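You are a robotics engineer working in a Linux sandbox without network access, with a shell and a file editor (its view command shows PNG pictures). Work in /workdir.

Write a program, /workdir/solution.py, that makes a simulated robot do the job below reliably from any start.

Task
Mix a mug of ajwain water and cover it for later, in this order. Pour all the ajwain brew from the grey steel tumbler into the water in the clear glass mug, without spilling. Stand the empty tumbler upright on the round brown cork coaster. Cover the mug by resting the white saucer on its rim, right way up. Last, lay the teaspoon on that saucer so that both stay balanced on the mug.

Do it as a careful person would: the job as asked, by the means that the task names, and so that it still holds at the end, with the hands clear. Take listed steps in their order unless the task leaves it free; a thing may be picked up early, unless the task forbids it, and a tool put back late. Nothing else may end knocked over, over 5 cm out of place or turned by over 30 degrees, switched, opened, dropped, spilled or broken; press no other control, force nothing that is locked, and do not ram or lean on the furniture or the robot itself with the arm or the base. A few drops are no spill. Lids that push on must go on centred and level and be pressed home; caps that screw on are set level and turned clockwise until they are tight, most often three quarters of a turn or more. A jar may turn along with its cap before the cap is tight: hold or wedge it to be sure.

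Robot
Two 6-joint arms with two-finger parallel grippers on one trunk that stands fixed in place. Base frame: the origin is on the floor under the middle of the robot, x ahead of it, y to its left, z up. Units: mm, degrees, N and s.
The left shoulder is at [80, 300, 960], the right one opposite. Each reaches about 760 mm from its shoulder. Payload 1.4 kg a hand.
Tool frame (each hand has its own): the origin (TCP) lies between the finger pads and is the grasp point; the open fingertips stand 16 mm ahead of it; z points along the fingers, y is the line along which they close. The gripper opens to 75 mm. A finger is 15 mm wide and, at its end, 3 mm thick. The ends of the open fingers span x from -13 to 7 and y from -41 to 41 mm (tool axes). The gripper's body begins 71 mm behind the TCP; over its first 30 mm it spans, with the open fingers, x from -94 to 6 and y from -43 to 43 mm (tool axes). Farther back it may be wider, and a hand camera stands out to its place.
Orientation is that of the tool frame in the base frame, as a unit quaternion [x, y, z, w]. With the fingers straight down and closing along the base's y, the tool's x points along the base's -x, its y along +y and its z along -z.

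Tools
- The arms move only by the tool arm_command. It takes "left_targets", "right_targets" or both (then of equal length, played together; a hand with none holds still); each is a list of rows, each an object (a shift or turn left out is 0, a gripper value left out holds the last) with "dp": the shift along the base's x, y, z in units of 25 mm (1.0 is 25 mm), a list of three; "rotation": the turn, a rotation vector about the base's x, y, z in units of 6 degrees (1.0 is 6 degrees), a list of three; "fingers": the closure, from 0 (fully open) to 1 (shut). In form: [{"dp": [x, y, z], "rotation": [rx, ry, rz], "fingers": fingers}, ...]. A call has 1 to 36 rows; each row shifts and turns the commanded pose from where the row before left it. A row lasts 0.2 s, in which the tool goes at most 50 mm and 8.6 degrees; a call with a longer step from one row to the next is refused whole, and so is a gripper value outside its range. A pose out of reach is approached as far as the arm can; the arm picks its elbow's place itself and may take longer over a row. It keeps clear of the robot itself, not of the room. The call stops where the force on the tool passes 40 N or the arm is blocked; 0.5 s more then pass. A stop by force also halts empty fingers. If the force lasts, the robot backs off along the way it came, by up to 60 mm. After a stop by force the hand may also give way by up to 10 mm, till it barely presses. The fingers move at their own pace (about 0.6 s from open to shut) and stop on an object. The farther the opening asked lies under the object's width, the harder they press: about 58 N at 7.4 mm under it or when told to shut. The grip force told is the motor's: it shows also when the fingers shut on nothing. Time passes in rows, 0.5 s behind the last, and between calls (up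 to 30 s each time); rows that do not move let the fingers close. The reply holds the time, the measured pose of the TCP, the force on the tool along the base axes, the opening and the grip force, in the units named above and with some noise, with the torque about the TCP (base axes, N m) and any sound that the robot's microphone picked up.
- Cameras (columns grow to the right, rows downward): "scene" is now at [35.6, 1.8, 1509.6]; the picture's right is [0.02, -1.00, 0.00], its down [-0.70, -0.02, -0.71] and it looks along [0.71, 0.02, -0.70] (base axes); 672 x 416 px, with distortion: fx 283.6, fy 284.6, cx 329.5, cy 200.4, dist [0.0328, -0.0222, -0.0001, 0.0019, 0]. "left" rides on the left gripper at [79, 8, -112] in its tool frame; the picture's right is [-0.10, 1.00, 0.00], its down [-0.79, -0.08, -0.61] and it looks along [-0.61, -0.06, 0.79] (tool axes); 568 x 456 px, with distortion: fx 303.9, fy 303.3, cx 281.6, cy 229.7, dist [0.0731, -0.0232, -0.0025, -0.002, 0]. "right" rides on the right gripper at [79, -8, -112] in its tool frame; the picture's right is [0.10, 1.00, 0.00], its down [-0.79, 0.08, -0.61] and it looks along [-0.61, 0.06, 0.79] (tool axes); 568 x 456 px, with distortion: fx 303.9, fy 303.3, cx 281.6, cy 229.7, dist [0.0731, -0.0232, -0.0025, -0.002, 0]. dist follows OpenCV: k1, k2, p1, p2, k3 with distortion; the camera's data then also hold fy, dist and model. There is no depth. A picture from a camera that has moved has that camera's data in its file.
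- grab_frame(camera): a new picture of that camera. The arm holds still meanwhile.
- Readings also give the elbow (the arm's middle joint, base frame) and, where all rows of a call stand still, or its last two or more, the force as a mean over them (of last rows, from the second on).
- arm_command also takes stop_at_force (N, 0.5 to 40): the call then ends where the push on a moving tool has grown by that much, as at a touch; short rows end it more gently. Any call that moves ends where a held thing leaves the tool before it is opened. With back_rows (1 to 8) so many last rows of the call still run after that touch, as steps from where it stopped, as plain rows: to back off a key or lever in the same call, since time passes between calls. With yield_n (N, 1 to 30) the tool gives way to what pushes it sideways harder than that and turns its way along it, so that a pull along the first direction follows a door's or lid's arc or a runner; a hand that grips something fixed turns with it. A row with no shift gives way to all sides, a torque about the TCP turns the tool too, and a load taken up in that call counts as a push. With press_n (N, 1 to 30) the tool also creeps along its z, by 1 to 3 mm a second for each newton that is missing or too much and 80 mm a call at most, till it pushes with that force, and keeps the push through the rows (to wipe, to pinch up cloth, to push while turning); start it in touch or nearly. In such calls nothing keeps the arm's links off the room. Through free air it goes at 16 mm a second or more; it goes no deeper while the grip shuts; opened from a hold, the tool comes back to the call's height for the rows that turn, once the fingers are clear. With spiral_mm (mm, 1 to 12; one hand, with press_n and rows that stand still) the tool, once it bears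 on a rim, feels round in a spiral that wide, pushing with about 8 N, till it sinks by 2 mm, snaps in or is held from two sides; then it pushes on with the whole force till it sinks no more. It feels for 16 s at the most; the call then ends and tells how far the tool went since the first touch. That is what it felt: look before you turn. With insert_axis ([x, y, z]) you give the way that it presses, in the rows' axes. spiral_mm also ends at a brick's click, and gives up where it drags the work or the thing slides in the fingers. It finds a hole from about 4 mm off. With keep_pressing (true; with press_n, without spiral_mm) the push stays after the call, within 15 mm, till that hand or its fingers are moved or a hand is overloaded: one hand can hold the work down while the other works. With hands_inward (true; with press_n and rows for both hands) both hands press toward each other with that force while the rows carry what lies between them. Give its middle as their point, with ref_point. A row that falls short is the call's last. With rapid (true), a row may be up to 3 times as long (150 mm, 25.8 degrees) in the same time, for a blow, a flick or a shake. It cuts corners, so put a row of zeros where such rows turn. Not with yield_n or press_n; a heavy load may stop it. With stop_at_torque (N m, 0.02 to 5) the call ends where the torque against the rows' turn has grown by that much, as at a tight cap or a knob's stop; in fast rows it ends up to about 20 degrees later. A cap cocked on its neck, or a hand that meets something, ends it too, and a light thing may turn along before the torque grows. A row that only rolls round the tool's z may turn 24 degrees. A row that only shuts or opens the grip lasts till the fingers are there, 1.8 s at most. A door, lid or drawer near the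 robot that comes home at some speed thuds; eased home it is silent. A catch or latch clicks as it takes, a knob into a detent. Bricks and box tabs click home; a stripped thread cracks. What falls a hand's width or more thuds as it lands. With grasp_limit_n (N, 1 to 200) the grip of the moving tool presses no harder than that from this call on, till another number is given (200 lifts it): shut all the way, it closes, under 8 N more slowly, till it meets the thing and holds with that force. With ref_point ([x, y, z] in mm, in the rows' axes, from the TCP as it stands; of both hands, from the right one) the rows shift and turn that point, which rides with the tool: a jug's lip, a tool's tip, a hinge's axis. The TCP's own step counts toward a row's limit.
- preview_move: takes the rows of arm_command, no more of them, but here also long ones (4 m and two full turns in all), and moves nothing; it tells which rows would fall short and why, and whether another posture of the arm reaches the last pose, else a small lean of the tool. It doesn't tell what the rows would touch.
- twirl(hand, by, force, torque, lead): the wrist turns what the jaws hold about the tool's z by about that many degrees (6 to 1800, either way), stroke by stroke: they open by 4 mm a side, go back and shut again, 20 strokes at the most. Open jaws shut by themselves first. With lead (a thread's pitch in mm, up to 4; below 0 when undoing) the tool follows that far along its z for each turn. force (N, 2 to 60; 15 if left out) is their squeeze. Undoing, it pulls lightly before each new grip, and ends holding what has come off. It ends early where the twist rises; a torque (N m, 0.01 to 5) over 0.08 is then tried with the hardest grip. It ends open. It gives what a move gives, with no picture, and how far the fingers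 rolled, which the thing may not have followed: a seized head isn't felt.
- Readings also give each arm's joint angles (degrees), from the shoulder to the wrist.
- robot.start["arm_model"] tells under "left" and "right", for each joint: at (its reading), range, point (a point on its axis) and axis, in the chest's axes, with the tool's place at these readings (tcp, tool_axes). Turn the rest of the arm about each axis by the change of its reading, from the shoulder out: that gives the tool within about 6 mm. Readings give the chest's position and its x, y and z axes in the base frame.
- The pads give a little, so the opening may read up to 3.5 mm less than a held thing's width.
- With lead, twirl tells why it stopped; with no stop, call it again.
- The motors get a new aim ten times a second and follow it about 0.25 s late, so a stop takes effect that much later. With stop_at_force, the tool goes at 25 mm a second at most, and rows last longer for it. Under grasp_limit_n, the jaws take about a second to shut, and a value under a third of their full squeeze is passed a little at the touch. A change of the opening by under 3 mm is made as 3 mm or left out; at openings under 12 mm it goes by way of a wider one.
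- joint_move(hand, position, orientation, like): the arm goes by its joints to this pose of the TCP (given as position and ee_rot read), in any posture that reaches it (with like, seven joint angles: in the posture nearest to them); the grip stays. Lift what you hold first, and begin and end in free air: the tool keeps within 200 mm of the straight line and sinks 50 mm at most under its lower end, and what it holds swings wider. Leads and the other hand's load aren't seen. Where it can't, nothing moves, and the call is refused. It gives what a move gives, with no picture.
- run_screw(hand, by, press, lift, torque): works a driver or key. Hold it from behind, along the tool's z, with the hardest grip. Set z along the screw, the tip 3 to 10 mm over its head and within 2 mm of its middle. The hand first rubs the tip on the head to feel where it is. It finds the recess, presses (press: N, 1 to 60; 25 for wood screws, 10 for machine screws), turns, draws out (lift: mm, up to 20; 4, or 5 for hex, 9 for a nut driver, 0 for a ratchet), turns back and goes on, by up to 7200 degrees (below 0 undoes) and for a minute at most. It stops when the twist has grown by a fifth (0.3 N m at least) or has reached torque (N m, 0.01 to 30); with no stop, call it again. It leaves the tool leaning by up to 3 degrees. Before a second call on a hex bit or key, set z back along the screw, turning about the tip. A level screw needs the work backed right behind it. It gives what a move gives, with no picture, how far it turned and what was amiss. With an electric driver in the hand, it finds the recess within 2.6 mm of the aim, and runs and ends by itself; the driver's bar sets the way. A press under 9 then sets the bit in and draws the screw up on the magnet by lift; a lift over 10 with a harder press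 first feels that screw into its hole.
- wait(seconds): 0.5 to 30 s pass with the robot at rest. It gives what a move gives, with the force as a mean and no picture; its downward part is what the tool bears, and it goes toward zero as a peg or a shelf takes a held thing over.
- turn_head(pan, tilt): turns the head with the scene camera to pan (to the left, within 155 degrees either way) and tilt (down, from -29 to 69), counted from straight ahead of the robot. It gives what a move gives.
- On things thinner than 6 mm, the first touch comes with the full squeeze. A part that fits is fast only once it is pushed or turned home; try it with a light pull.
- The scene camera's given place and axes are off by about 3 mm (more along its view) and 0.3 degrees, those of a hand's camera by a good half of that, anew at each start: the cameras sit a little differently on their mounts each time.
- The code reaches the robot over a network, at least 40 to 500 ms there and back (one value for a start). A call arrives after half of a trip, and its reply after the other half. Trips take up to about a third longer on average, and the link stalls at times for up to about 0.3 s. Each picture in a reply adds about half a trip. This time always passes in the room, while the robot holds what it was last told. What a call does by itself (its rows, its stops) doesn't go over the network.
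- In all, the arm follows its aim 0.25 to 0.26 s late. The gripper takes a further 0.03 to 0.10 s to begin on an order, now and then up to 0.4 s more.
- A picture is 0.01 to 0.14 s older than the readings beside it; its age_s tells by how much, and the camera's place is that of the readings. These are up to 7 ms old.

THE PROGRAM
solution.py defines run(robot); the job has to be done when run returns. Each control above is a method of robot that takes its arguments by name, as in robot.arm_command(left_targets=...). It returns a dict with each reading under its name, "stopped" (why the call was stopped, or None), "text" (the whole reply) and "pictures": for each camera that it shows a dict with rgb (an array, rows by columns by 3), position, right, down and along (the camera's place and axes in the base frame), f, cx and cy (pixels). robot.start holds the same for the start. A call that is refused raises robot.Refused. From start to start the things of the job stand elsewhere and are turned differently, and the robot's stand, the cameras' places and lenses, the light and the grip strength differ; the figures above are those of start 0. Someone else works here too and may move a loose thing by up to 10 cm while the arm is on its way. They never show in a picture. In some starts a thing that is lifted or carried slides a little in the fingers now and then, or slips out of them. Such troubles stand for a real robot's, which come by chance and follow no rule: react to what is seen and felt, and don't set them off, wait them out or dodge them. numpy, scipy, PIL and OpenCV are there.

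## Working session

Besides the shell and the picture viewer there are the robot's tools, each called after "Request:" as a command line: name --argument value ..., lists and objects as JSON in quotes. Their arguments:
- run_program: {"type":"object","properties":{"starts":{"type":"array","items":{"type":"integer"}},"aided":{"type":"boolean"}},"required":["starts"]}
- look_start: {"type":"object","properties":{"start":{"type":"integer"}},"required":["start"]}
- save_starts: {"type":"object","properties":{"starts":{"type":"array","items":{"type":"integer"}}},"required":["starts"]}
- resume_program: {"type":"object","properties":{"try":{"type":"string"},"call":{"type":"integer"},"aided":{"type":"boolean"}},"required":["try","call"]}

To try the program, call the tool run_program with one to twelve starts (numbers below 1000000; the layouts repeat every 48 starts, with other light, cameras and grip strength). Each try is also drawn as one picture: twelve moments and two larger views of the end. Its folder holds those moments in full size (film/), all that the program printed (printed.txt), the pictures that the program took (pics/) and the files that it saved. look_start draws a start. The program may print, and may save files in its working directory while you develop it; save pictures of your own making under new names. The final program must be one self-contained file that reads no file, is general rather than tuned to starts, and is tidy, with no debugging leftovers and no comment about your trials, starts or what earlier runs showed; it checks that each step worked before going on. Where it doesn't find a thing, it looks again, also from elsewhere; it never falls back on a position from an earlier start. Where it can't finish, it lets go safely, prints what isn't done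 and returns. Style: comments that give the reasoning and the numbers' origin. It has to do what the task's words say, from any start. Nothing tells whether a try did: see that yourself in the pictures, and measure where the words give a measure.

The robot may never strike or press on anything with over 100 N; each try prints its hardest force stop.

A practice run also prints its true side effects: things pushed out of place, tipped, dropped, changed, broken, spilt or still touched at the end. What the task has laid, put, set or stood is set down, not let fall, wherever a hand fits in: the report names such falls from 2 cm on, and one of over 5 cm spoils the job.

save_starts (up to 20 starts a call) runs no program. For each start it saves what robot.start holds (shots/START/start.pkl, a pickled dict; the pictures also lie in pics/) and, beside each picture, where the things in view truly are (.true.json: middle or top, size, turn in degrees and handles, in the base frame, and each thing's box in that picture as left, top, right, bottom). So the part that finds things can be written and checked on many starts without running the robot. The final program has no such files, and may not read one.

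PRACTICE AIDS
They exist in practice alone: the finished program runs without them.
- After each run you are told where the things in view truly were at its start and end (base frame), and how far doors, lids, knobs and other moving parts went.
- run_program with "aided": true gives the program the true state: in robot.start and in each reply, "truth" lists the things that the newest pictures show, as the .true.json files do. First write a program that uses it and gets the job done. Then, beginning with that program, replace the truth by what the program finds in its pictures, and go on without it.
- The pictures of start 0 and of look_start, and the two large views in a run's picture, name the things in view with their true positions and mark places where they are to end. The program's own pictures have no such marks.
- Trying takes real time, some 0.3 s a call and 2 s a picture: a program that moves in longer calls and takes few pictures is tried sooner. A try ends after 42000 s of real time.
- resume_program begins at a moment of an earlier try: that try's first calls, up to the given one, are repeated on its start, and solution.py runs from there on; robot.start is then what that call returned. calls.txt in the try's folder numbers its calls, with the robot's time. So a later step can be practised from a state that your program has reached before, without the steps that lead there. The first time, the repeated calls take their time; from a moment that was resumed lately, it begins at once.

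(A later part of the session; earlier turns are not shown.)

View /workdir/runs/040_start224/film.png

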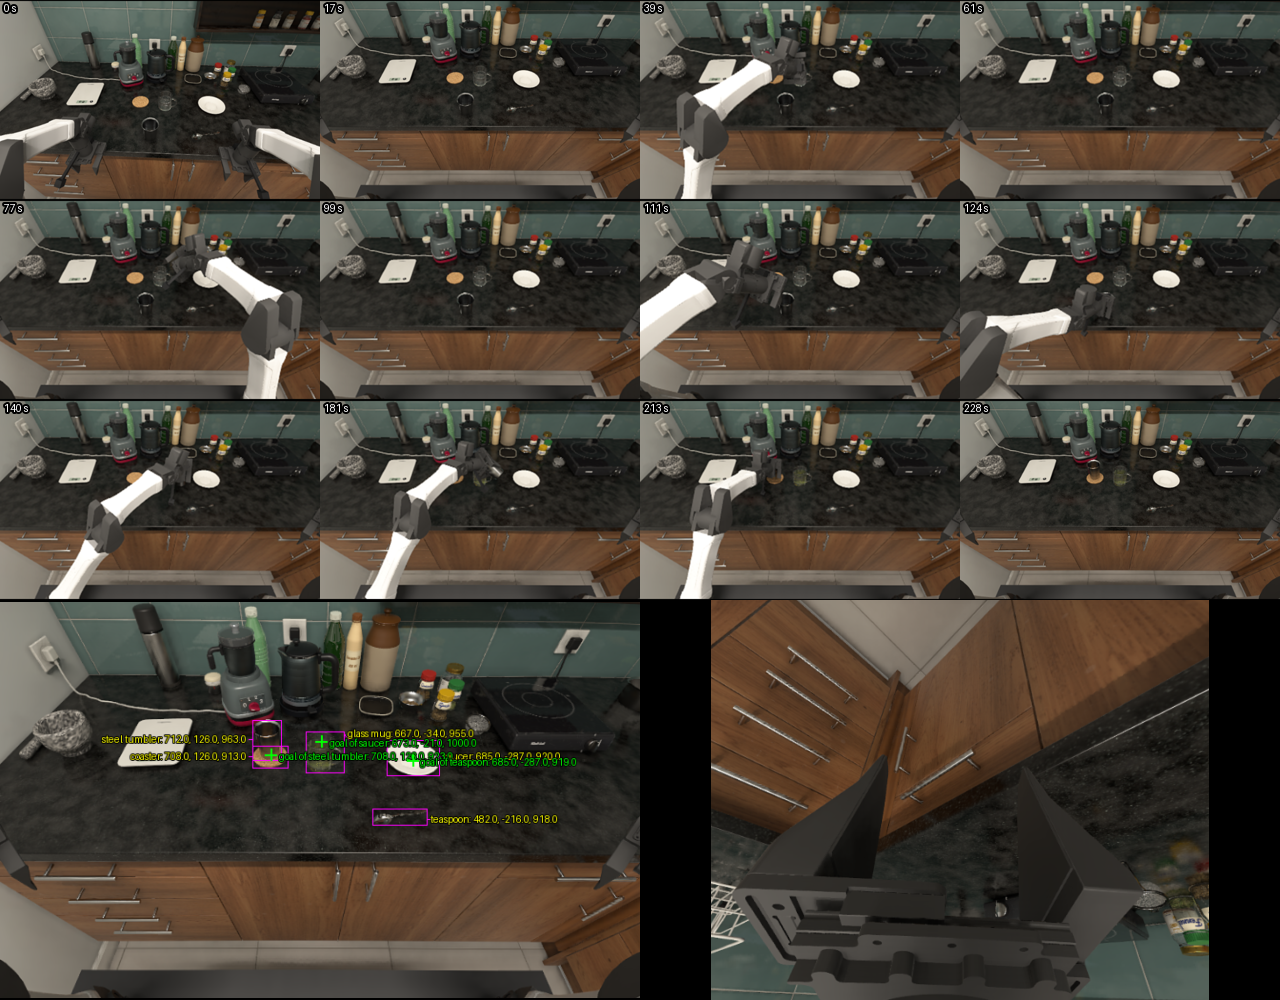

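```bash
cd /workdir; ls; ls dev | head -80; cat src/p4.py
```

```text
dev
pics
runs
shots
solution.py
src
src_v1
src_v2
src_v3
src_v4
src_v5
src_v6
src_v7
src_v8
start0
a2.py
a3.py
a4.py
a5.py
a6.py
a7.py
a8.py
b1.py
b2.py
b3.py
b4.py
b5.py
b6.py
b7.py
b8.py
base.py
c1.py
c10.py
c11.py
c12.py
c13.py
c14.py
c15.py
c16.py
c17.py
c18.py
c19.py
c2.py
c20.py
c21.py
c22.py
c23.py
c24.py
c25.py
c26.py
c27.py
c28.py
c29.py
c3.py
c30.py
c31.py
c32.py
c33.py
c34.py
c35.py
c36.py
c37.py
c38.py
c39.py
c4.py
c40.py
c41.py
c42.py
c43.py
c44.py
c45.py
c46.py
c5.py
c6.py
c7.py
c8.py
c9.py
cam.py
crops.py
crops2.py
d1.py
d10.py
d11.py
d2.py
d3.py
d4.py
d5.py
d6.py
d7.py
d8.py
d9.py
det.py
e1.py
e2.py
e3.py


# ---------------------------------------------------------------- how things are held and moved

WEIGHT = {"tumbler": 1.4, "saucer": 1.7, "teaspoon": 0.2}
EMPTY_TUMBLER = 0.8
SQUEEZE = {"tumbler": 40, "saucer": 50, "teaspoon": 40}
JAWS = {"tumbler": OPEN, "saucer": 22, "teaspoon": 30}       # opening on the way in and out
LEAST_WIDTH = {"tumbler": 50, "saucer": 0.15, "teaspoon": 2.8}      # the pads give, so thin things read thinner
LIP_WIDTH = 63.5                                             # from here on the fingers also bear on the tumbler's lip
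MOST_WIDTH = {"tumbler": 73.5, "saucer": 10, "teaspoon": 14}
# To where the fingers withdraw, and from where they come in, in the tool frame. As far as the arm's reach
# allows, the hand comes to the teaspoon steeper than it grips, so that its camera looks down on it.
WITHDRAW = {"tumbler": shift(-18, 0, -60), "saucer": shift(0, 0, -45), "teaspoon": shift(-25, 0, -40)}
APPROACHES = {name: pose[None] for name, pose in WITHDRAW.items()}
APPROACHES["teaspoon"] = shift([-30, -20, -5], 0, [-35, -55, -65]) @ turn("y", np.array([22.0, 12, 0]))
# How far a thing may shift and swivel in the fingers, along and about the tool's axes.
IN_HAND = {"tumbler": [3, 1, 3, 1.5, 4, 1.5], "saucer": [3, 1.5, 3, 5, 3, 2], "teaspoon": [0] * 6}
RELAY = 50                                                   # the cost of setting a thing down for a new grip
CENTRED = {"tumbler": 44, "saucer": 8, "teaspoon": 110}     # how far each may sit from its base's middle
TRIES, ATTEMPTS = 8, 7


def grips(name):
    """Ways to hold a thing: the tool's poses in the thing's frame, each with how poor it is."""
    if name == "tumbler":
        # From the side, the fingertips past its axis and the fingers' upper edges under its lip. A flatter hand
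        # reaches farther, but must grip higher to keep its camera off the worktop, and the lip then keeps it
        # from going in as deep. The last grip holds by the lip alone, and is only for when nothing else reaches.
        beyond, height, pitch = np.array([[7.0, 8, 10, 12], [40, 49, 58, 72], [28, 25, 22, 24]])
        return zip(shift(-beyond, 0, height) @ aim(0, pitch), [0, 30, 90, 280])
    if name == "saucer":
        # By the rim, along its slope, the lower fingertip just over the worktop.
        return zip(shift(-73, 0, 20) @ aim(0, 28, np.array([90.0, -90])), [0, 0])
    # By the edges of the handle, from behind or from over the bowl, the fingertips on the worktop. Toward
    # the bowl the handle stands higher, and so lies deeper between the pads.
    x, heading, pitch = grid([-45, -25, -5, 10], [0, 180], [39, 50, 70])
    tips = 16 * np.sin(np.radians(pitch)) + 7 * np.cos(np.radians(pitch))
    return zip(shift(x, 0, tips) @ turn("z", heading) @ shift(-6) @ aim(0, pitch),
               np.interp(x, [-45, -25, -5, 10], [35, 10, 0, 5]) + np.abs(pitch - 50) / 5)


def at(pose):
    """The upright pose at the same place."""
    return shift(*place(pose))


def leaning(name, poses, degrees):
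    """Poses in which a thing stands on the edge of its foot, tipped toward its x or back."""
    foot = {"tumbler": 26, "saucer": 40, "teaspoon": 60}[name]
    return shift(0, 0, foot * np.abs(np.sin(np.radians(degrees)))) @ poses @ turn("y", degrees)


TILTS = np.array([0.0, 13, 25, 35, 45, 53, 60, 68, 75, 83, 90, 98, 106])


def pouring(height):
    """The tumbler's poses over the mug, as it tips toward x about its lip. The lip sinks and comes in
    as the wall below it swings clear; it stays short of the middle, as the stream runs forward."""
    inward = np.interp(TILTS, [0, 25, 45, 53, 75], [-85, -58, -30, -22, -15])
    over = np.interp(TILTS, [45, 60, 75], [20, 8, 0])
    return shift(inward, 0, HEIGHT["mug"] + height + over) @ turn("y", TILTS) @ shift(-37, 0, -HEIGHT["tumbler"])


def wetting(poses, grip):
    """The cost of brew running over the lower finger, if the tumbler pours in these poses. The stream falls
    past the finger's whole thickness, so the lip's low point must lie some 25 mm beyond the finger's edge."""
    lips = inverse(grip) @ turn("z", bearing(-poses[..., 2, :2])) @ shift(37, 0, HEIGHT["tumbler"])
    beyond = (place(lips) - [-6, 0, 16]) @ [-0.82, 0, 0.57]      # the edge's tip and its normal: see blocks
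    return np.interp(beyond, [5, 21, 27], [180, 20, 0]) * (lean(poses) > 90)


class Job:
    def __init__(self, robot):
        self.robot, self.world = robot, World(robot.start)
        self.arms = {hand: Arm(robot, self.world, hand) for hand in SIDES}
        self.weight = dict(WEIGHT)
        self.hidden = set()                          # things that an arm has kept every camera from seeing
        self.misses = collections.Counter()          # how often each hand has failed with each grip
        self.plain_water = {}                        # the water's colour before the pour, to each hand's camera
        self.pours = self.regrips = 0

    # ------------------------------------------------------------ looking

    def picture(self, camera):
        return self.world.develop(camera, self.robot.grab_frame(camera=camera)["pictures"][camera])

    def look(self, camera, sought=(), anywhere=False):
        """Takes a picture and follows every known thing in it; tells which were seen. It searches for the
        sought things, and in the wide view of the head for all that are not where they were."""
        world, picture = self.world, self.picture(camera)
        seen = {name: world.check(picture, name) for name in DRUMS if name in world.anchor}
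        for name in DRUMS:
            least = 0.8 if anywhere else 0           # once a thing has been missed, a poor fit proves nothing
            missed = name in sought and (seen.get(name) or 0) <= least or camera == "scene" and seen.get(name) == 0
            if missed and not world.holder.get(name):
                seen[name] = world.find(picture, name, anywhere)
        return seen

    def park(self, *arms):
        """Takes empty hands out of the way and out of the head's view."""
        for arm in arms or self.arms.values():
            home = shift(220, 480 * SIDES[arm.hand], 1050) @ aim(48 * SIDES[arm.hand], 75)
            if not arm.held and length(place(arm.pose) - place(home)) > 40:
                arm.travel(home)

    def other(self, arm):
        return next(other for other in self.arms.values() if other is not arm)

    def search(self, *names):
        """Finds things anywhere: with the head, turned several ways, and then with the hand cameras."""
        missing = list(names)

        def done(camera, anywhere=True):
            seen = self.look(camera, missing, anywhere)
            missing[:] = [name for name in missing if not seen[name]]
            return not missing

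        self.park()
        if done("scene", anywhere=False):
            return
        for pan, tilt in ((0, 48), (22, 44), (-22, 44), (0, 62)):
            self.robot.turn_head(pan=pan, tilt=tilt)
            if done("scene"):
                break
        self.robot.turn_head(pan=0, tilt=48)
        for arm in self.arms.values():
            for (out, pitch), heading in itertools.product(((300, 75), (420, 65)), (-10, -45, 15)):
                if missing and not arm.held:         # from high enough to pass over whatever is not yet found
                    arm.travel(shift(*arm.chain.base) @ turn("z", heading * SIDES[arm.hand])
                               @ shift(out, 0, 110) @ aim(0, pitch))
                    done(arm.hand)
            self.park(arm)
        if missing:
            raise Trouble("cannot find the " + " and the ".join(missing))

    def in_place(self, name, arm):
        """Looks for a thing that the arm is about to work on. Tells whether it still is where it was."""
        before = place(self.world.pose(name))
        seen = [self.look(camera, [name])[name] for camera in ("scene", arm.hand)]
        if not any(seen):                            # the arm is in the way: the other hand takes a look
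            helper = self.other(arm)
            for pitch in (40, 65):
                if not any(seen) and self.view(helper, name, pitch, distance=220):
                    seen.append(self.look(helper.hand, [name])[name])
            self.park(helper)
        if not any(seen) and name in self.hidden:    # it was there all the same when last hidden like this
            self.hidden.remove(name)
            return True
        if not any(seen):
            self.stand_back(arm)
            self.search(name)
        still = length(place(self.world.pose(name)) - before) < (18 if name == "teaspoon" else 8)
        if still and not any(seen):
            self.hidden.add(name)
        return still and any(seen)

    def stand_back(self, arm):
        """Takes a hand up and to its own side, leaning as it does, and if it can still over the worktop."""
        out, up = grid([430, 380, 330, 280], [130, 100, 70])
        poses = shift(*arm.chain.base) @ turn("z", 25 * SIDES[arm.hand]) @ shift(out, 0, up)
        poses = poses @ turn("z", -arm.heading(arm.pose)) @ inverse(at(arm.pose)) @ arm.pose
        index = arm.best(poses[:, None], (430 - out) / 2 + (130 - up) / 3)[1]
        if index is not None:
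            arm.travel(poses[index], 20)

    def view(self, arm, name, pitch, roll=0, distance=130):
        """Points the fingers, and so the hand camera, at a thing from some way off, if there is room."""
        world = self.world
        target = at(world.pose(name)) @ shift(0, 0, HEIGHT[name])
        swing, steeper, less, farther = grid([-45, -30, -15, 0, 15, 30, 45], [-25, -15, -8, 0, 10, 20],
                                             [0, 0.5] if roll else [0], [0, 40, 80, 130, 200, 280])
        poses = target @ aim(arm.heading(target) + swing, pitch + steeper, roll * (1 - less))
        poses = poses @ shift(0, 0, -distance - farther)
        cost = np.abs(swing) / 2 + np.abs(steeper) + 60 * less + farther / 5
        cost[place(poses)[:, 2] < COUNTER + 70] = np.inf
        points, other_arm = carry(world.pose(name), hull(name)[::3]), arm.other_arm()

        def hidden(pose):
            sight = np.linspace(points, place(pose[0] @ world.seat[arm.hand]), 20)[1:]
            blocked = other_arm.query(sight, distance_upper_bound=30)[0] < 20
            for other in set(world.anchor) - {name}:
                blocked |= world.gap(other, sight) < -2
            return 200 * blocked.any(0).mean()

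        index = arm.best(poses[:, None], cost, room=60, extra=hidden, other_arm=other_arm)[1]
        if index is not None:
            arm.travel(poses[index])
        return index is not None

    def survey(self):
        """Finds the things; some views of them in different postures then tell each arm's errors."""
        for arm in self.arms.values():               # a hand may begin below the worktop's edge
            if place(arm.pose)[2] < 1000:
                arm.line(shift(0, 0, 1030 - place(arm.pose)[2]) @ arm.pose, 25)
        self.robot.turn_head(pan=0, tilt=48)
        self.search(*DRUMS)
        for arm in self.arms.values():
            far_first = sorted(("saucer", "coaster", "tumbler", "mug"),
                               key=lambda name: -length(place(self.world.pose(name)) - arm.chain.base))
            for name, pitch, roll in zip(far_first, (35, 45, 45, 60), (0, 70, -70, 0)):
                if self.view(arm, name, pitch, roll) and not self.look(arm.hand)[name]:
                    self.look("scene")
            self.park(arm)
            self.look("scene")

    # ------------------------------------------------------------ goals
    # A set of goals is a function of the arm. It gives many sequences of the thing's poses, the cost of
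    # each, and how they are to be tested for room.

    def over_mug(self, arm):
        mug = at(self.world.pose("mug"))
        swing, spin, sense, height, raised, short, veer = grid(
            np.arange(-60, 61, 10), [48, 58, 68, 78, 88], [1, -1], [21, 27], [0, 25], [0, 4, 8, 12], [0, 25])
        toward = swing - sense * spin
        # Tipping turns a pitched hand's heading; veering against that keeps it pointing away from the shoulder.
        headings = toward[:, None] - (sense * veer)[:, None] * np.sin(np.radians(TILTS))
        # The lip must be low while the brew runs: from 40 mm over the rim it splashes out. Before the brew
        # nears the lip and once it is out, the tumbler may be higher, and at first farther short of the mug.
        heights = height[:, None] + raised[:, None] * np.interp(TILTS, [13, 45, 83, 106], [1, 0, 0, 0.4])
        shorts = short[:, None] * np.interp(TILTS, [25, 53], [3.5, 1])
        poses = mug @ turn("z", arm.heading(mug)) @ shift(-shorts) @ turn("z", headings)
        poses = poses @ pouring(heights) @ turn("z", sense * spin)[:, None]
        poses = np.concatenate([poses[:, :1] @ shift(-80), poses], 1)      # from here its camera sees the mug
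        cost = 2.5 * (height - 21) + raised / 4 + np.abs(swing) / 6 + short ** 2 / 4 + veer / 10
        cost += np.interp(spin, [48, 65, 78, 88], [9, 2, 0, 20])    # at 90 the lower finger comes closest to the rim
        cost += 25 * np.maximum(-np.cos(np.radians(toward + arm.heading(mug))), 0)     # tipping toward the robot
        cost += 12 * (sense == SIDES[arm.hand])      # from its own side the arm hides less
        return poses, cost, dict(room=10, opening=66)

    def on_coaster(self, arm):
        coaster = at(self.world.pose("coaster"))
        # At the very end of the arm's reach, the tumbler is put on the near side of the coaster, or slides
        # down the last bit between the opening fingers: that lets the hand lie flatter.
        swing, short, tip, slide = grid(np.arange(-60, 61, 4), np.arange(0, 37, 4), np.arange(-12, 13, 2), [0, 6, 12])
        down = coaster @ turn("z", arm.heading(coaster)) @ shift(-short, 0, 6 + slide) @ turn("z", swing)
        down = leaning("tumbler", down, tip)
        cost = np.abs(swing) / 6 + short * (1 + short / 10) + np.abs(tip) + tip ** 2 / 10 + 3 * slide
        cost += 20 * np.maximum(short - 42 * np.sin(np.radians(tip)) - 36, 0)      # its weight nears the edge
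        way = [shift(0, 0, 28 * share) @ down @ shift(-54 * share) for share in (1, 0.5, 0)]   # also the hand's way out
        return np.stack(way, 1), cost, dict(room=20, opening=OPEN, skip=["coaster"])
< truncated lines 338-428 >
...er:
                cost, arm, way = self.plan_held(holder, goals)
                print("fetch", name, cost, 0, False)  # DEV
                if cost < RELAY:
                    return arm, way
            holds = self.holds(name, goals)
            ideal = holds[0][0]
            if not holder:
                cost, arm, way = self.choose(name, holds, later)
            relayed = False
            if ideal + RELAY * (2 if later and not holder else 1) < cost:
                aside = self.aside(name, *holds[0][1:])
                relay = self.plan_held(holder, aside) if holder else self.choose(name, self.holds(name, aside))
                relayed = relay[0] + ideal + RELAY < cost
                if relayed:
                    cost, arm, way = relay
            print("fetch", name, cost, ideal, relayed)  # DEV
            if not np.isfinite(cost):
                raise Trouble(f"neither arm can take the {name} to its place")
            if not holder:
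                self.pick(arm, name, way)
            elif not relayed:
                return arm, way
            else:
                self.hover(arm, way)
                if (way := self.confirm(arm, aside)) is not None:
                    self.set_down(arm, way[-1])
        raise Trouble(f"could not get hold of the {name}")

    # ------------------------------------------------------------ handling

    def pick(self, arm, name, grip):
        """Takes a thing. Gives up, with the hand clear, if it has been moved or the grip fails."""
        world = self.world
        self.park(self.other(arm))
        arm.fingers(JAWS[name])
        self.view(arm, name, 60 if name == "teaspoon" else 45, -0.6 * bearing(grip[2, :2] * [-1, 1]))
        if not self.in_place(name, arm):
            return
        way = self.plan_pick(arm, name, grip, world.pose(name))[1]
        if way is None:
            return
        relative = inverse(world.pose(name)) @ way
        arm.travel(way[0])
        if not self.in_place(name, arm):
            return
        approach, tool = world.pose(name) @ relative
        arm.settle(approach, 4)
        arm.line(tool)
        arm.settle(tool, 2)
        if name == "teaspoon":                       # makes sure that the fingertips are down on the worktop
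            arm.line(shift(0, 0, -3) @ tool)
        arm.fingers(0, grasp_limit_n=SQUEEZE[name])
        for _ in range(3):
            if name == "tumbler" and LEAST_WIDTH[name] < arm.opening < LIP_WIDTH:
                arm.fingers(OPEN)                    # too shallow: from such a grip it creeps out
                arm.line(shift(*3 * tool[:2, 2]) @ arm.pose)
                arm.fingers(0)
        if not LEAST_WIDTH[name] < arm.opening < MOST_WIDTH[name]:
            self.misses[arm.hand, grip.tobytes()] += 1
            return self.let_go(arm, name)
        world.put(name, arm.pose @ inverse(grip), IN_HAND[name], arm.hand)
        world.load[arm.hand] = self.weight[name]
        arm.line(shift(0, 0, 30) @ arm.pose)
        self.check_grip(arm)

    def check_grip(self, arm):
        """Looks how the held thing sits in the fingers now, and at whatever else is in view."""
        picture = self.picture(arm.hand)
        self.world.fit_in_hand(picture, arm.held, IN_HAND[arm.held])
        for name in DRUMS:
            if name != arm.held:
                self.world.check(picture, name)

    def tool_for(self, arm, poses):
        """Where the tool must be for the held thing to have these poses."""
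        return poses @ inverse(self.world.grip(arm.held))

    def hover(self, arm, goal):
        """Carries the held thing to the start of a goal, and looks how it has come through."""
        arm.travel(self.tool_for(arm, goal[0]), 20)
        self.check_grip(arm)

    def confirm(self, arm, goals):
        """Plans afresh with all that is known now. Gives the goal if the hand is close to its start."""
        goal = self.plan_held(arm, goals)[2]
        if goal is not None and strides(np.stack([arm.pose, self.tool_for(arm, goal[0])]))[0] < 45:
            arm.line(self.tool_for(arm, goal[0]))
            return goal

    def bring(self, name, goals, base=None, later=None):
        """Carries a thing to the start of one of the goals, which may be at another thing, its base. Gives
        the arm and that goal."""
        for _ in range(TRIES):
            arm, goal = self.fetch(name, goals, later)
            self.hover(arm, goal)
            if (not base or self.in_place(base, arm)) and (goal := self.confirm(arm, goals)) is not None:
                return arm, goal
        raise Trouble(f"the {name} or its place keeps shifting")

    def put(self, name, goals, base=None):
        arm, goal = self.bring(name, goals, base)
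        self.set_down(arm, goal[-1])

    def renew_grip(self, arm):
        """Between flat pads the round tumbler is only safe while the fingertips are past its axis. If it has
        slid farther out than that, it is set down to be taken afresh. Tells whether it was."""
        tool = inverse(self.world.grip("tumbler"))
        past_axis = place(tool @ shift(0, 0, 16))[:2] @ tool[:2, 2] / length(tool[:2, 2])
        if past_axis > 1 or self.regrips >= 3:       # it may be that no deeper grip reaches
            return False
        self.regrips += 1
        self.put("tumbler", self.aside("tumbler"))
        return True

    def let_go(self, arm, name):
        arm.fingers(JAWS[name])
        start = arm.pose
        if name == "tumbler":                        # its lip is wider than the open fingers: out before up
            arm.line(start @ shift(0, 0, -30))
        arm.line(start @ WITHDRAW[name])

    def set_down(self, arm, pose):
        """Lowers the held thing until it rests, lets go and withdraws."""
        name, tool = arm.held, self.tool_for(arm, pose)
        arm.line(shift(0, 0, 8) @ tool)
        arm.settle(shift(0, 0, 8) @ tool, 3.5)
        arm.line(shift(0, 0, -2) @ tool, 4)
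        if name == "tumbler":
            self.bottom_out(arm, tool)
        self.world.release(name)
        arm.follow(arm.posture, 4)                   # the arm stops bearing the weight
        self.let_go(arm, name)

    def bottom_out(self, arm, tool):
        """Makes sure that the tumbler is down. Let go from higher up, it would hang in the open fingers
        by its lip. If it is not, the hand camera is likely on the worktop: the next try keeps that higher."""
        for _ in range(2):
            if place(arm.pose)[2] > place(tool)[2] + 4:
                arm.line(shift(0, 0, -2) @ tool, 4)
        if place(arm.pose)[2] > place(tool)[2] + 8:
            arm.headroom += 4
            arm.line(shift(0, 0, 25) @ tool)
            raise Trouble("the tumbler does not come down")

    def clear_hands(self):
        """After a slip or a stop: empty hands open, back out the way they point, and park."""
        for arm in self.arms.values():
            if not arm.held and place(arm.pose)[0] > 280:
                arm.fingers(max(arm.opening, JAWS["teaspoon"]))
                arm.line(shift(0, 0, 15) @ arm.pose @ shift(0, 0, -55))
        self.park()

    def give_up(self):
        """Stands whatever is still held on a free spot of the worktop, and takes the hands away."""
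        for arm in self.arms.values():
            if arm.held:
                goal = self.plan_held(arm, self.aside(arm.held))[2]
                if goal is None:
                    raise Trouble(f"no free spot for the {arm.held}, which the {arm.hand} hand still holds")
                self.hover(arm, goal)
                self.set_down(arm, goal[-1])
        self.clear_hands()

    # ------------------------------------------------------------ the steps

    def pour(self):
        """Tips the tumbler out over the mug, following it in the fingers as it goes."""
        world = self.world
        if not world.holder["tumbler"]:
            self.search("tumbler")
        arm, goal = self.bring("tumbler", self.over_mug, "mug", self.on_coaster)
        if self.renew_grip(arm):
            return self.pour()
        plain_water = self.plain_water.setdefault(arm.hand, world.water_colour(self.picture(arm.hand)))
        mug = place(world.pose("mug"))

        def move(poses, pace):
            arm.follow(arm.solve(self.tool_for(arm, poses))[0], pace)

        try:
            move(goal[:6], 14)                       # to 45 degrees, where nothing runs yet
            self.look(arm.hand, ["mug"])
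            if length(place(world.pose("mug")) - mug) > 15:
                raise Trouble("the mug has been moved")
            for stretch in (goal[6:8], goal[8:11], goal[11:], goal[-1:]):
                self.check_grip(arm)
                world.load[arm.hand] = np.interp(lean(stretch[-1]), [60, 95], [self.weight["tumbler"], EMPTY_TUMBLER])
                move(stretch, 5)
            self.robot.wait(seconds=3)               # the last of it drains
            self.weight["tumbler"] = EMPTY_TUMBLER
            self.pours += lean(world.pose("tumbler")) > 97
        finally:
            if arm.held:                             # back the same way, so that drips still land in the mug
                move(goal[lean(goal) < lean(world.pose("tumbler")) + 1][::-1], 12)
        self.check_grip(arm)
        # The brew tints the water. A tumbler that has been upended over the mug twice is empty anyway.
        tint = length(world.water_colour(self.picture(arm.hand)) - plain_water)
        if self.pours < (2 if tint < 0.025 else 1):
            raise Trouble("the brew has not been seen to go into the mug")

    def rests_on(self, name, base):
        """Looks where a thing is, with the hands out of the way. Tells whether it sits well on its base."""
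        world = self.world
        if name == "teaspoon" and length(world.offset(name, base)) < CENTRED[name]:
            self.search(base)
            if world.dark_share(self.picture("scene")) > 0.02:       # it covers a twentieth of the dish
                return True
        self.search(name)
        return length(world.offset(name, base)) < CENTRED[name] and name != "teaspoon"

    def put_on(self, name, goals, base):
        if self.world.holder[name] or not self.rests_on(name, base):
            self.put(name, goals, base)
            if not self.rests_on(name, base):
                raise Trouble(f"the {name} does not sit well on the {base}")

    def stand_tumbler(self):
        """Stands it on the coaster. Where its foot would overhang, the fingertips push it farther on:
        they need not get round it for that, and so reach some 30 mm farther."""
        world = self.world
        if world.holder["tumbler"]:
            self.renew_grip(self.arms[world.holder["tumbler"]])
        self.put_on("tumbler", self.on_coaster, "coaster")
        offset = world.offset("tumbler", "coaster")
        if length(offset) < 17:                      # the foot's radius is 24 mm less than the coaster's
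            return
        swing, height, pitch, push = grid(np.arange(-30, 31, 6), [30, 40, 50, 60], np.arange(12, 31, 2),
                                          [10, 15, 20, 25])
        start = at(world.pose("tumbler")) @ turn("z", bearing(-offset))
        tips = turn("z", swing) @ shift(-26.5, 0, height) @ aim(0, pitch) @ shift(0, 0, -16)
        ways = np.stack([start @ shift(-20) @ tips, start @ shift(push) @ tips], 1)
        cost = np.abs(swing) / 3 + height / 3 + 3 * np.abs(length(offset) - push)
        (cost, index), arm = min(((arm.best(ways, cost, room=15, opening=30, skip=["tumbler", "coaster"]), arm)
                                  for arm in self.arms.values()), key=lambda option: option[0][0])
        if cost < 200:
            arm.fingers(30)                          # a fork that keeps the round wall in its middle
            arm.travel(ways[index, 0], 20)
            arm.settle(ways[index, 0], 3)
            arm.line(ways[index, 1], 4)
            arm.line(ways[index, 0])
            world.stand("tumbler", start @ shift(push[index]))
            self.put_on("tumbler", self.on_coaster, "coaster")

    def covered(self):
        """Whether the saucer was on the mug when last seen."""
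        return not self.world.holder["saucer"] and length(self.world.offset("saucer", "mug")) < SEATS["mug"][0]

    def cover_mug(self):
        """The saucer will overhang the mug. If the teaspoon would then be hard to get at, it is moved first."""
        world = self.world
        if not world.holder["saucer"] and not self.covered():
            now, world.anchor["saucer"] = world.anchor["saucer"], world.pose("mug") @ shift(0, 0, SEATS["mug"][1])
            holds = self.holds("teaspoon", self.on_saucer)
            move = world.holder["teaspoon"] or self.choose("teaspoon", holds)[0] > holds[0][0] + RELAY
            aside = move and self.aside("teaspoon", *holds[0][1:])
            world.anchor["saucer"] = now
            if move:
                self.put("teaspoon", aside)
        self.put_on("saucer", self.on_mug, "mug")

    def lay_teaspoon(self):
        """Lays it on the saucer. Should it have got in under the saucer's rim, the mug is uncovered for it."""
        world = self.world
        pose = world.pose("teaspoon")
        if (self.covered() and place(pose)[2] < COUNTER + 5 and not world.holder["teaspoon"]
                and length(world.offset("teaspoon", "mug")) < 160
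                and all(self.plan_pick(arm, "teaspoon", grip, pose)[1] is None
                        for arm in self.arms.values() for grip, _ in grips("teaspoon"))):
            self.put("saucer", self.aside("saucer"))
        if not self.covered():
            self.cover_mug()
        self.put_on("teaspoon", self.on_saucer, "saucer")

    def insist(self, step):
        """Carries out a step; after trouble it clears the hands and starts that step afresh."""
        for attempt in range(ATTEMPTS):
            try:
                if attempt:
                    self.clear_hands()
                return step()
            except Trouble as trouble:
                print(f"Trouble: {trouble}.")
        raise Trouble(f"{ATTEMPTS} attempts have failed")


def run(robot):
    job = Job(robot)
    placing = [("stand the tumbler on the coaster", job.stand_tumbler),
               ("cover the mug with the saucer", job.cover_mug),
               ("lay the teaspoon on the saucer", job.lay_teaspoon)]
    steps = [("find the things", job.survey), ("pour the brew into the mug", job.pour)]
    steps += 2 * placing                             # the second round checks that it all still holds
    try:
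        while steps:
            job.insist(steps[0][1])
            steps.pop(0)
        print("Done.")
    except (Trouble, robot.Refused) as trouble:
        print(f"Cannot go on: {trouble}. Not done, or not checked at the end:", "; ".join(dict(steps)))
        try:
            job.give_up()
        except (Trouble, robot.Refused) as trouble:
            print(f"The hands are not clear: {trouble}.")
```

```bash
cd /workdir; cat runs/040_start224/dev.txt | tail -50; cat runs/040_start224/printed.txt | tail; cat dev/lib.py; cat dev/simall.sh; cat dev/mk.sh dev/final.sh
```

```text
     #34 scene sau+ tum+ mug+ tea+
     #35 left  sau+ coa+ tum+ mug+0.68 tea+
     #37 scene sau+ coa+ tum+0.73 mug+ tea+
     #38 left  sau+ coa+ tum+
 122 #40 line    l err [ 1.1 -1.1  0.8 -0.  -0.1 -0. ] w 75.1 | est [467.1  48.5 956.9] 0 | 
 122 #40 settle  l err [ 1.1 -1.1  0.8 -0.  -0.1 -0. ] w 75.1 | est [467.1  48.5 956.9] 0 | 
 123 #41 jaws0   l  w 65.8 | est [467.1  48.5 956.9] 0 | 
 126 #42 line    l err [ 0.7 -0.2  2.2  0.   0.   0. ] w 65.8 | est [468.9  47.6 988.2] 0 | 
     #43 grip  tum w65.8 [-2. -0. -2. -0.  1.  0.] d8 h30 p27 lean 1
fetch tumbler 48.59814027571706 0 False
     #45 grip  tum w65.8 [-0.  0. -0. -0. -0.  0.] d8 h30 p28 lean 0
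     #46 scene sau+ coa+ tea+  find-mug?
     #47 left  sau+ tum+ mug+ d[-1.5  0.1 -2.3 -0.4  0.4  0.7]
 134 #48 line    l err [-0.1  0.1 -0.5  0.3 -0.1 -0. ] w 65.8 | est [ 516.3  -89.2 1019. ] 0 | 
water -0.07 -0.11
     #52 left  sau+ tum+ mug+ d[-0.7  0.8 -1.7 -0.5  0.2  0.6]
     #53 grip  tum w65.8 [ 0.  0. -0. -0. -0. -0.] d8 h31 p28 lean 45
     #55 grip  tum w65.8 [-0.  0. -0. -0.  0. -0.] d9 h31 p28 lean 60
     #57 grip  tum w65.8 [-0. -0. -0.  0. -0.  0.] d9 h31 p28 lean 83
     #59 grip  tum w65.8 [-1.  0.  0. -0. -1.  0.] d8 h30 p29 lean 105
     #65 grip  tum w65.5 [ 1. -0. -0. -0.  1.  0.] d9 h31 p28 lean 3
water -0.06 -0.24
fetch tumbler 1.3055850313415265 0 False
     #68 grip  tum w65.5 [-1.  0.  0. -0.  1. -0.] d8 h31 p27 lean 0
     #69 scene sau+ coa+ mug+ tea+
     #70 left  coa+0.69 tum+ mug+0.70 d[-1.   1.5 -1.7 -1.1  0.9  1.1]
 204 #71 line    l err [-1.3  0.2 -4.8  0.   0.6 -0.3] w 65.5 | est [658.6 141.9 985.2] 1 | 
SET tumbler [712.  128.  915.6] lean 0 pitch 27
 208 #72 line    l err [-0.3 -1.   2.5 -0.  -0.1 -0.1] w 65.5 | est [711.7 127.  972.7] 0 | 
 208 #72 settle  l err [-0.3 -1.   2.5 -0.  -0.1 -0.1] w 65.5 | est [711.7 127.  972.7] 0 | 
 210 #73 line    l err [ 1.7 -0.1  3.5 -0.4 -1.   0.1] w 65.5 | est [713.5 128.  963.7] 1 | 
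 213 #75 jaws75  l  w 75.1 | est [714.3 127.7 962.1] 0 | 
 216 #76 line    l err [-1.1  1.  -5.7  0.   0.4 -0. ] w 75.1 | est [714.3 127.7 962.1] 0 | 
 218 #77 line    l err [-1.1  0.7 -4.   0.3  0.7  0.1] w 75.1 | est [714.3 127.7 962.1] 0 | 
     #80 scene sau+ coa+ tum+ mug+ tea+
fetch teaspoon inf 1.2899378278218365 False
Trouble: neither arm can take the teaspoon to its place.
fetch teaspoon inf 1.2899378278218365 False
Trouble: neither arm can take the teaspoon to its place.
fetch teaspoon inf 1.2899378278218365 False
Trouble: neither arm can take the teaspoon to its place.
fetch teaspoon inf 1.2899378278218365 False
Trouble: neither arm can take the teaspoon to its place.
fetch teaspoon inf 1.2899378278218365 False
Trouble: neither arm can take the teaspoon to its place.
fetch teaspoon inf 1.2899378278218365 False
Trouble: neither arm can take the teaspoon to its place.
fetch teaspoon inf 1.2899378278218365 False
Trouble: neither arm can take the teaspoon to its place.
Cannot go on: 7 attempts have failed. Not done, or not checked at the end: cover the mug with the saucer; lay the teaspoon on the saucer; stand the tumbler on the coaster
Trouble: neither arm can take the teaspoon to its place.
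Trouble: neither arm can take the teaspoon to its place.
Trouble: neither arm can take the teaspoon to its place.
Trouble: neither arm can take the teaspoon to its place.
Trouble: neither arm can take the teaspoon to its place.
Trouble: neither arm can take the teaspoon to its place.
Trouble: neither arm can take the teaspoon to its place.
Cannot go on: 7 attempts have failed. Not done, or not checked at the end: cover the mug with the saucer; lay the teaspoon on the saucer; stand the tumbler on the coaster
import sys,pickle,time,json,glob,os
src=''.join(open(f'/workdir/src/p{i}.py').read() for i in (1,2,3,4) if os.path.exists(f'/workdir/src/p{i}.py'))
open('/tmp/sol.py','w').write(src)
exec(compile(src,'/tmp/sol.py','exec'))
np.set_printoptions(precision=2,suppress=True,linewidth=200)
TN={'saucer':'saucer','coaster':'coaster','tumbler':'steel tumbler','mug':'rim of the glass mug','teaspoon':'teaspoon'}
def truth(lst):
    T={t['name']:t for t in lst}; o={}
    for n,k in TN.items():
        if k in T:
            c=T[k].get('centre') or T[k]['top']; z=T[k]['foot_top_z'][0] if 'foot_top_z' in T[k] else c[2]-90
            o[n]=shift(c[0],c[1],z)@turn('z',T[k]['yaw'] if n=='teaspoon' else 0)
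    return o
def shot(s):
    return pickle.load(open(f'/workdir/shots/{s}/start.pkl','rb')), truth(json.load(open(f'/workdir/shots/{s}/pics/000_scene.true.json'))['things'])
def draw(w,pic,names=None,z=1):
    im=np.clip(255*(pic.rgb[...,::-1]/255)**.7,0,255).astype(np.uint8); im[pic.free<.5]//=2; im[...,0][pic.free<.5]+=30
    im=cv2.resize(im,None,fx=z,fy=z,interpolation=cv2.INTER_CUBIC)
    for n in names or w.anchor:
        if n=='teaspoon': pts=np.vstack([spoon_handle(0),spoon_bowl(24,16)]); px=pic.pixels(carry(inverse(w.eye(pic))@w.pose(n),pts))
        else: pts,px,_,_=w.project(pic,n,looks(n,place(inverse(w.pose(n))@w.eye(pic))),w.state)
        v=w.visible(pic,n,carry(w.pose(n),pts))
        for p,k in zip(px,v):
            if abs(p).max()<2000: cv2.circle(im,tuple(int(round((a+.5)*z-.5)) for a in p),1,(0,255,0) if k else (0,0,255),-1)
    return im
def mosaic(ims,n,out='/workdir/dev/t.png'):
    h=max(i.shape[0] for i in ims);w=max(i.shape[1] for i in ims)
    ims=[cv2.copyMakeBorder(i,0,h-i.shape[0],0,w-i.shape[1],0) for i in ims]
    while len(ims)%n: ims.append(np.zeros_like(ims[0]))
    cv2.imwrite(out,np.vstack([np.hstack(ims[i:i+n]) for i in range(0,len(ims),n)]))
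def load(run):
    """start and calls of a run, with pictures put back"""
    if not os.path.isdir(run): run=glob.glob('/workdir/runs/'+run+'*')[0]
    s,log=pickle.load(open(run+'/log.pkl','rb')); files=sorted(f for f in glob.glob(run+'/pics/*.png') if not os.path.basename(f).startswith('000'))
    for k,kw,r in log:
        if k=='grab_frame':
            f=files.pop(0); assert f.endswith(kw['camera']+'.png'),f
            r['pictures'][kw['camera']]['rgb']=cv2.imread(f)[...,::-1]; r['file']=os.path.basename(f)[:-4]
    return s,log
def frames(run,names=('saucer','coaster','tumbler','mug')):
    """runs the filter over a run's pictures, things starting from the truth; yields before each picture's fits"""
    s,log=load(run); w=World(s); T=truth(s['truth']); T.update(truth(next(r for k,_,r in log if k=='grab_frame')['truth']))
    for n in T: w.put(n,T[n],[1,1,.3,.1,.1,0])
    for k,kw,r in log:
        if k=='grab_frame':
            pic=w.develop(kw['camera'],r['pictures'][kw['camera']]); yield w,pic,r
            for n in names: w.fit(pic,n)
        elif isinstance(r,dict): w.read(r)
def rectify(w,pic,pose,half=60,lo=-15,hi=110,z=5):
    """view of the vertical plane through a thing, facing the eye"""
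    e=place(inverse(pose)@w.eye(pic)); F=pose@turn('z',bearing(-e))
    y,h=np.meshgrid(np.arange(half,-half,-1/z),np.arange(hi,lo,-1/z)); X=np.stack([0*y,y,h],-1)
    uv=pic.pixels(carry(inverse(w.eye(pic))@F,X.reshape(-1,3))).reshape(y.shape+(2,))
    return np.clip(255*(sample(pic.rgb,uv)[...,::-1]/255)**.6,0,255).astype(np.uint8),length(e[:2]),e[2]
cd /workdir/dev; export OMP_NUM_THREADS=1; python sim.py "$1[0::2]" > /tmp/a.txt & sleep 2; python sim.py "$1[1::2]" > /tmp/b.txt; wait; cat /tmp/a.txt /tmp/b.txt | sort -n | cut -c1-250
cd /workdir; cat src/p1.py src/p2.py src/p3.py src/p4.py dev/wrap.py dev/wrap2.py > solution.py; python -c "import ast;ast.parse(open('solution.py').read())"
cd /workdir; cat src/p1.py src/p2.py src/p3.py src/p4.py | grep -v '# DEV$' > solution.py; python -c "import ast;ast.parse(open('solution.py').read())"; awk 'length>120{print FILENAME": "FNR": "length}' solution.py; python -m pyflakes solution.py 2>/dev/null; wc -l solution.py
```

```bash
cd /workdir; sed -n 236,345p src/p4.py
```

```text
        down = coaster @ turn("z", arm.heading(coaster)) @ shift(-short, 0, 6 + slide) @ turn("z", swing)
        down = leaning("tumbler", down, tip)
        cost = np.abs(swing) / 6 + short * (1 + short / 10) + np.abs(tip) + tip ** 2 / 10 + 3 * slide
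        cost += 20 * np.maximum(short - 42 * np.sin(np.radians(tip)) - 36, 0)      # its weight nears the edge
        way = [shift(0, 0, 28 * share) @ down @ shift(-54 * share) for share in (1, 0.5, 0)]   # also the hand's way out
        return np.stack(way, 1), cost, dict(room=20, opening=OPEN, skip=["coaster"])

    def on_mug(self, arm):
        mug = at(self.world.pose("mug"))
        swing = np.arange(-90.0, 91, 5)
        down = mug @ turn("z", arm.heading(mug) + swing) @ shift(0, 0, SEATS["mug"][1])
        way = np.stack([down @ shift(-10, 0, 25), down], 1)
        return way, np.abs(swing) / 6, dict(room=6, opening=10, skip=["mug", "teaspoon"])

    def on_saucer(self, arm):
        if not self.covered():
            raise Trouble("the saucer is no longer on the mug")
        saucer = at(self.world.pose("saucer"))
        yaw, short, along, tip = grid(np.arange(0, 360, 10), [0, 8, 16], [0, -10, -20, -32, -44],
                                      [-12, -8, -4, 0, 4, 8, 14])
        heading = turn("z", arm.heading(saucer))
        down = heading @ shift(-short) @ turn("z", yaw) @ shift(along) @ turn("y", tip)
        # Down until handle or bowl meets the dish. The other end then has a little way to fall.
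        x = np.arange(-72, 70, 4)
        underside = carry(down, place(shift(x, 0, np.interp(x, [-72, -45, 5, 48, 70], [1, 3, 11, 0, 6]))))
        over = underside[..., 2] - np.interp(length(underside[..., :2]), *DISH)
        fall = over[:, x > 25].min(1) - over.min(1) + (over[:, x < 0].min(1) - over.min(1)) / 2
        cost = short / 2 + np.abs(along + 10) / 3 + (length(place(down)) / 4) ** 2 + 1.5 * fall
        down = saucer @ shift(0, 0, 4.5 - over.min(1)) @ down       # just short of it: a push would tip the saucer
        start = saucer @ heading @ shift(-15, 0, 22) @ inverse(saucer @ heading) @ down
        return np.stack([start, down], 1), cost, dict(room=10, opening=20, skip=["saucer", "mug"])

    def aside(self, name, taker=None, grip=None):
        """Goals on the worktop between the arms, from where the taker can pick the thing with that grip."""
        x, y, yaw, tip = grid([500, 530, 560], np.arange(-210, 211, 30), np.arange(0, 360, 15), [0, 6, 12, 18, 23])
        down = shift(x, y, COUNTER) @ turn("z", yaw)
        cost = (x - 500) / 10 + np.abs(y) / 15 + 4 * tip
        if taker:
            alike = 5 if name == "teaspoon" else 120     # a round thing is the same whichever way it is turned
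            cost += np.repeat([self.plan_pick(taker, name, grip, pose)[0] for pose in down[::alike]], alike)
        down = leaning(name, down, tip)
        return lambda arm: (np.stack([shift(0, 0, 25) @ down, down], 1), cost, dict(room=40, opening=JAWS[name]))

    # ------------------------------------------------------------ planning

    def plan_pick(self, arm, name, grip, pose):
        """The cost of taking a thing from a pose with this grip, and the tool's best way in."""
        if name == "teaspoon":                       # only right along it: taken askew, it tips onto its edge
            tools, cost = (at(pose) @ turn("z", bearing(pose[:3, 0])) @ grip)[None], np.zeros(1)
        else:
            swing = np.arange(-90.0, 91, 5)
            tools, cost = pose @ turn("z", arm.heading(pose) - bearing(pose[:3, 0]) + swing) @ grip, np.abs(swing) / 6
        ways = np.vstack([np.stack([tools @ approach, tools], 1) for approach in APPROACHES[name]])
        cost = np.concatenate([cost + 12 * rank for rank in range(len(APPROACHES[name]))])
        cost, index = arm.best(ways, cost, opening=JAWS[name], skip=[name])
        return cost, None if index is None else ways[index]

    def plan_goal(self, arm, name, grip, goals):
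        """The cost of the best of the goals with this grip, and that goal."""
        poses, costs, how = goals(arm)
        if name == "tumbler":
            costs = costs + wetting(poses[:, -1], grip)
        if arm.held == name:                         # of goals that are alike, it keeps to the one at hand
            away = step_of(inverse(arm.pose) @ poses[:, 0] @ grip)
            costs = costs - np.maximum(60 - length(away[:, :3]) - 4 * length(away[:, 3:]), 0) / 4
        cost, index = arm.best(poses @ grip, costs, grip=(name, inverse(grip)), **how)
        return cost, None if index is None else poses[index]

    def plan_held(self, arm, goals):
        cost, goal = self.plan_goal(arm, arm.held, inverse(self.world.grip(arm.held)), goals)
        return cost, arm, goal

    def holds(self, name, goals):
        """Each arm and grip with the cost of taking the thing to the goals with it, the best first."""
        options = [(poor + self.plan_goal(arm, name, grip, goals)[0], arm, grip)
                   for arm in self.arms.values() for grip, poor in grips(name)]
        return sorted(options, key=lambda option: option[0])

    def choose(self, name, holds, later=None):
        """The best of these holds when the cost of getting it, and of a later goal, is counted in."""
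        best = np.inf, None, None
        for cost, arm, grip in holds:
            if cost < best[0]:
                cost += self.plan_pick(arm, name, grip, self.world.pose(name))[0]
                cost += 20 * self.misses[arm.hand, grip.tobytes()]
                if later:
                    cost += min(self.plan_goal(arm, name, grip, later)[0], RELAY)
                if cost < best[0]:
                    best = cost, arm, grip
        return best

    def fetch(self, name, goals, later=None):
        """Gets a thing into a hand that can take it to the goals, if need be by setting it down for a
        new grip. Gives that arm and the best goal."""
        for _ in range(TRIES):
            holder = self.arms.get(self.world.holder[name])
            if holder:
                cost, arm, way = self.plan_held(holder, goals)
                print("fetch", name, cost, 0, False)  # DEV
                if cost < RELAY:
                    return arm, way
            holds = self.holds(name, goals)
            ideal = holds[0][0]
            if not holder:
                cost, arm, way = self.choose(name, holds, later)
            relayed = False
            if ideal + RELAY * (2 if later and not holder else 1) < cost:
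                aside = self.aside(name, *holds[0][1:])
                relay = self.plan_held(holder, aside) if holder else self.choose(name, self.holds(name, aside))
                relayed = relay[0] + ideal + RELAY < cost
```

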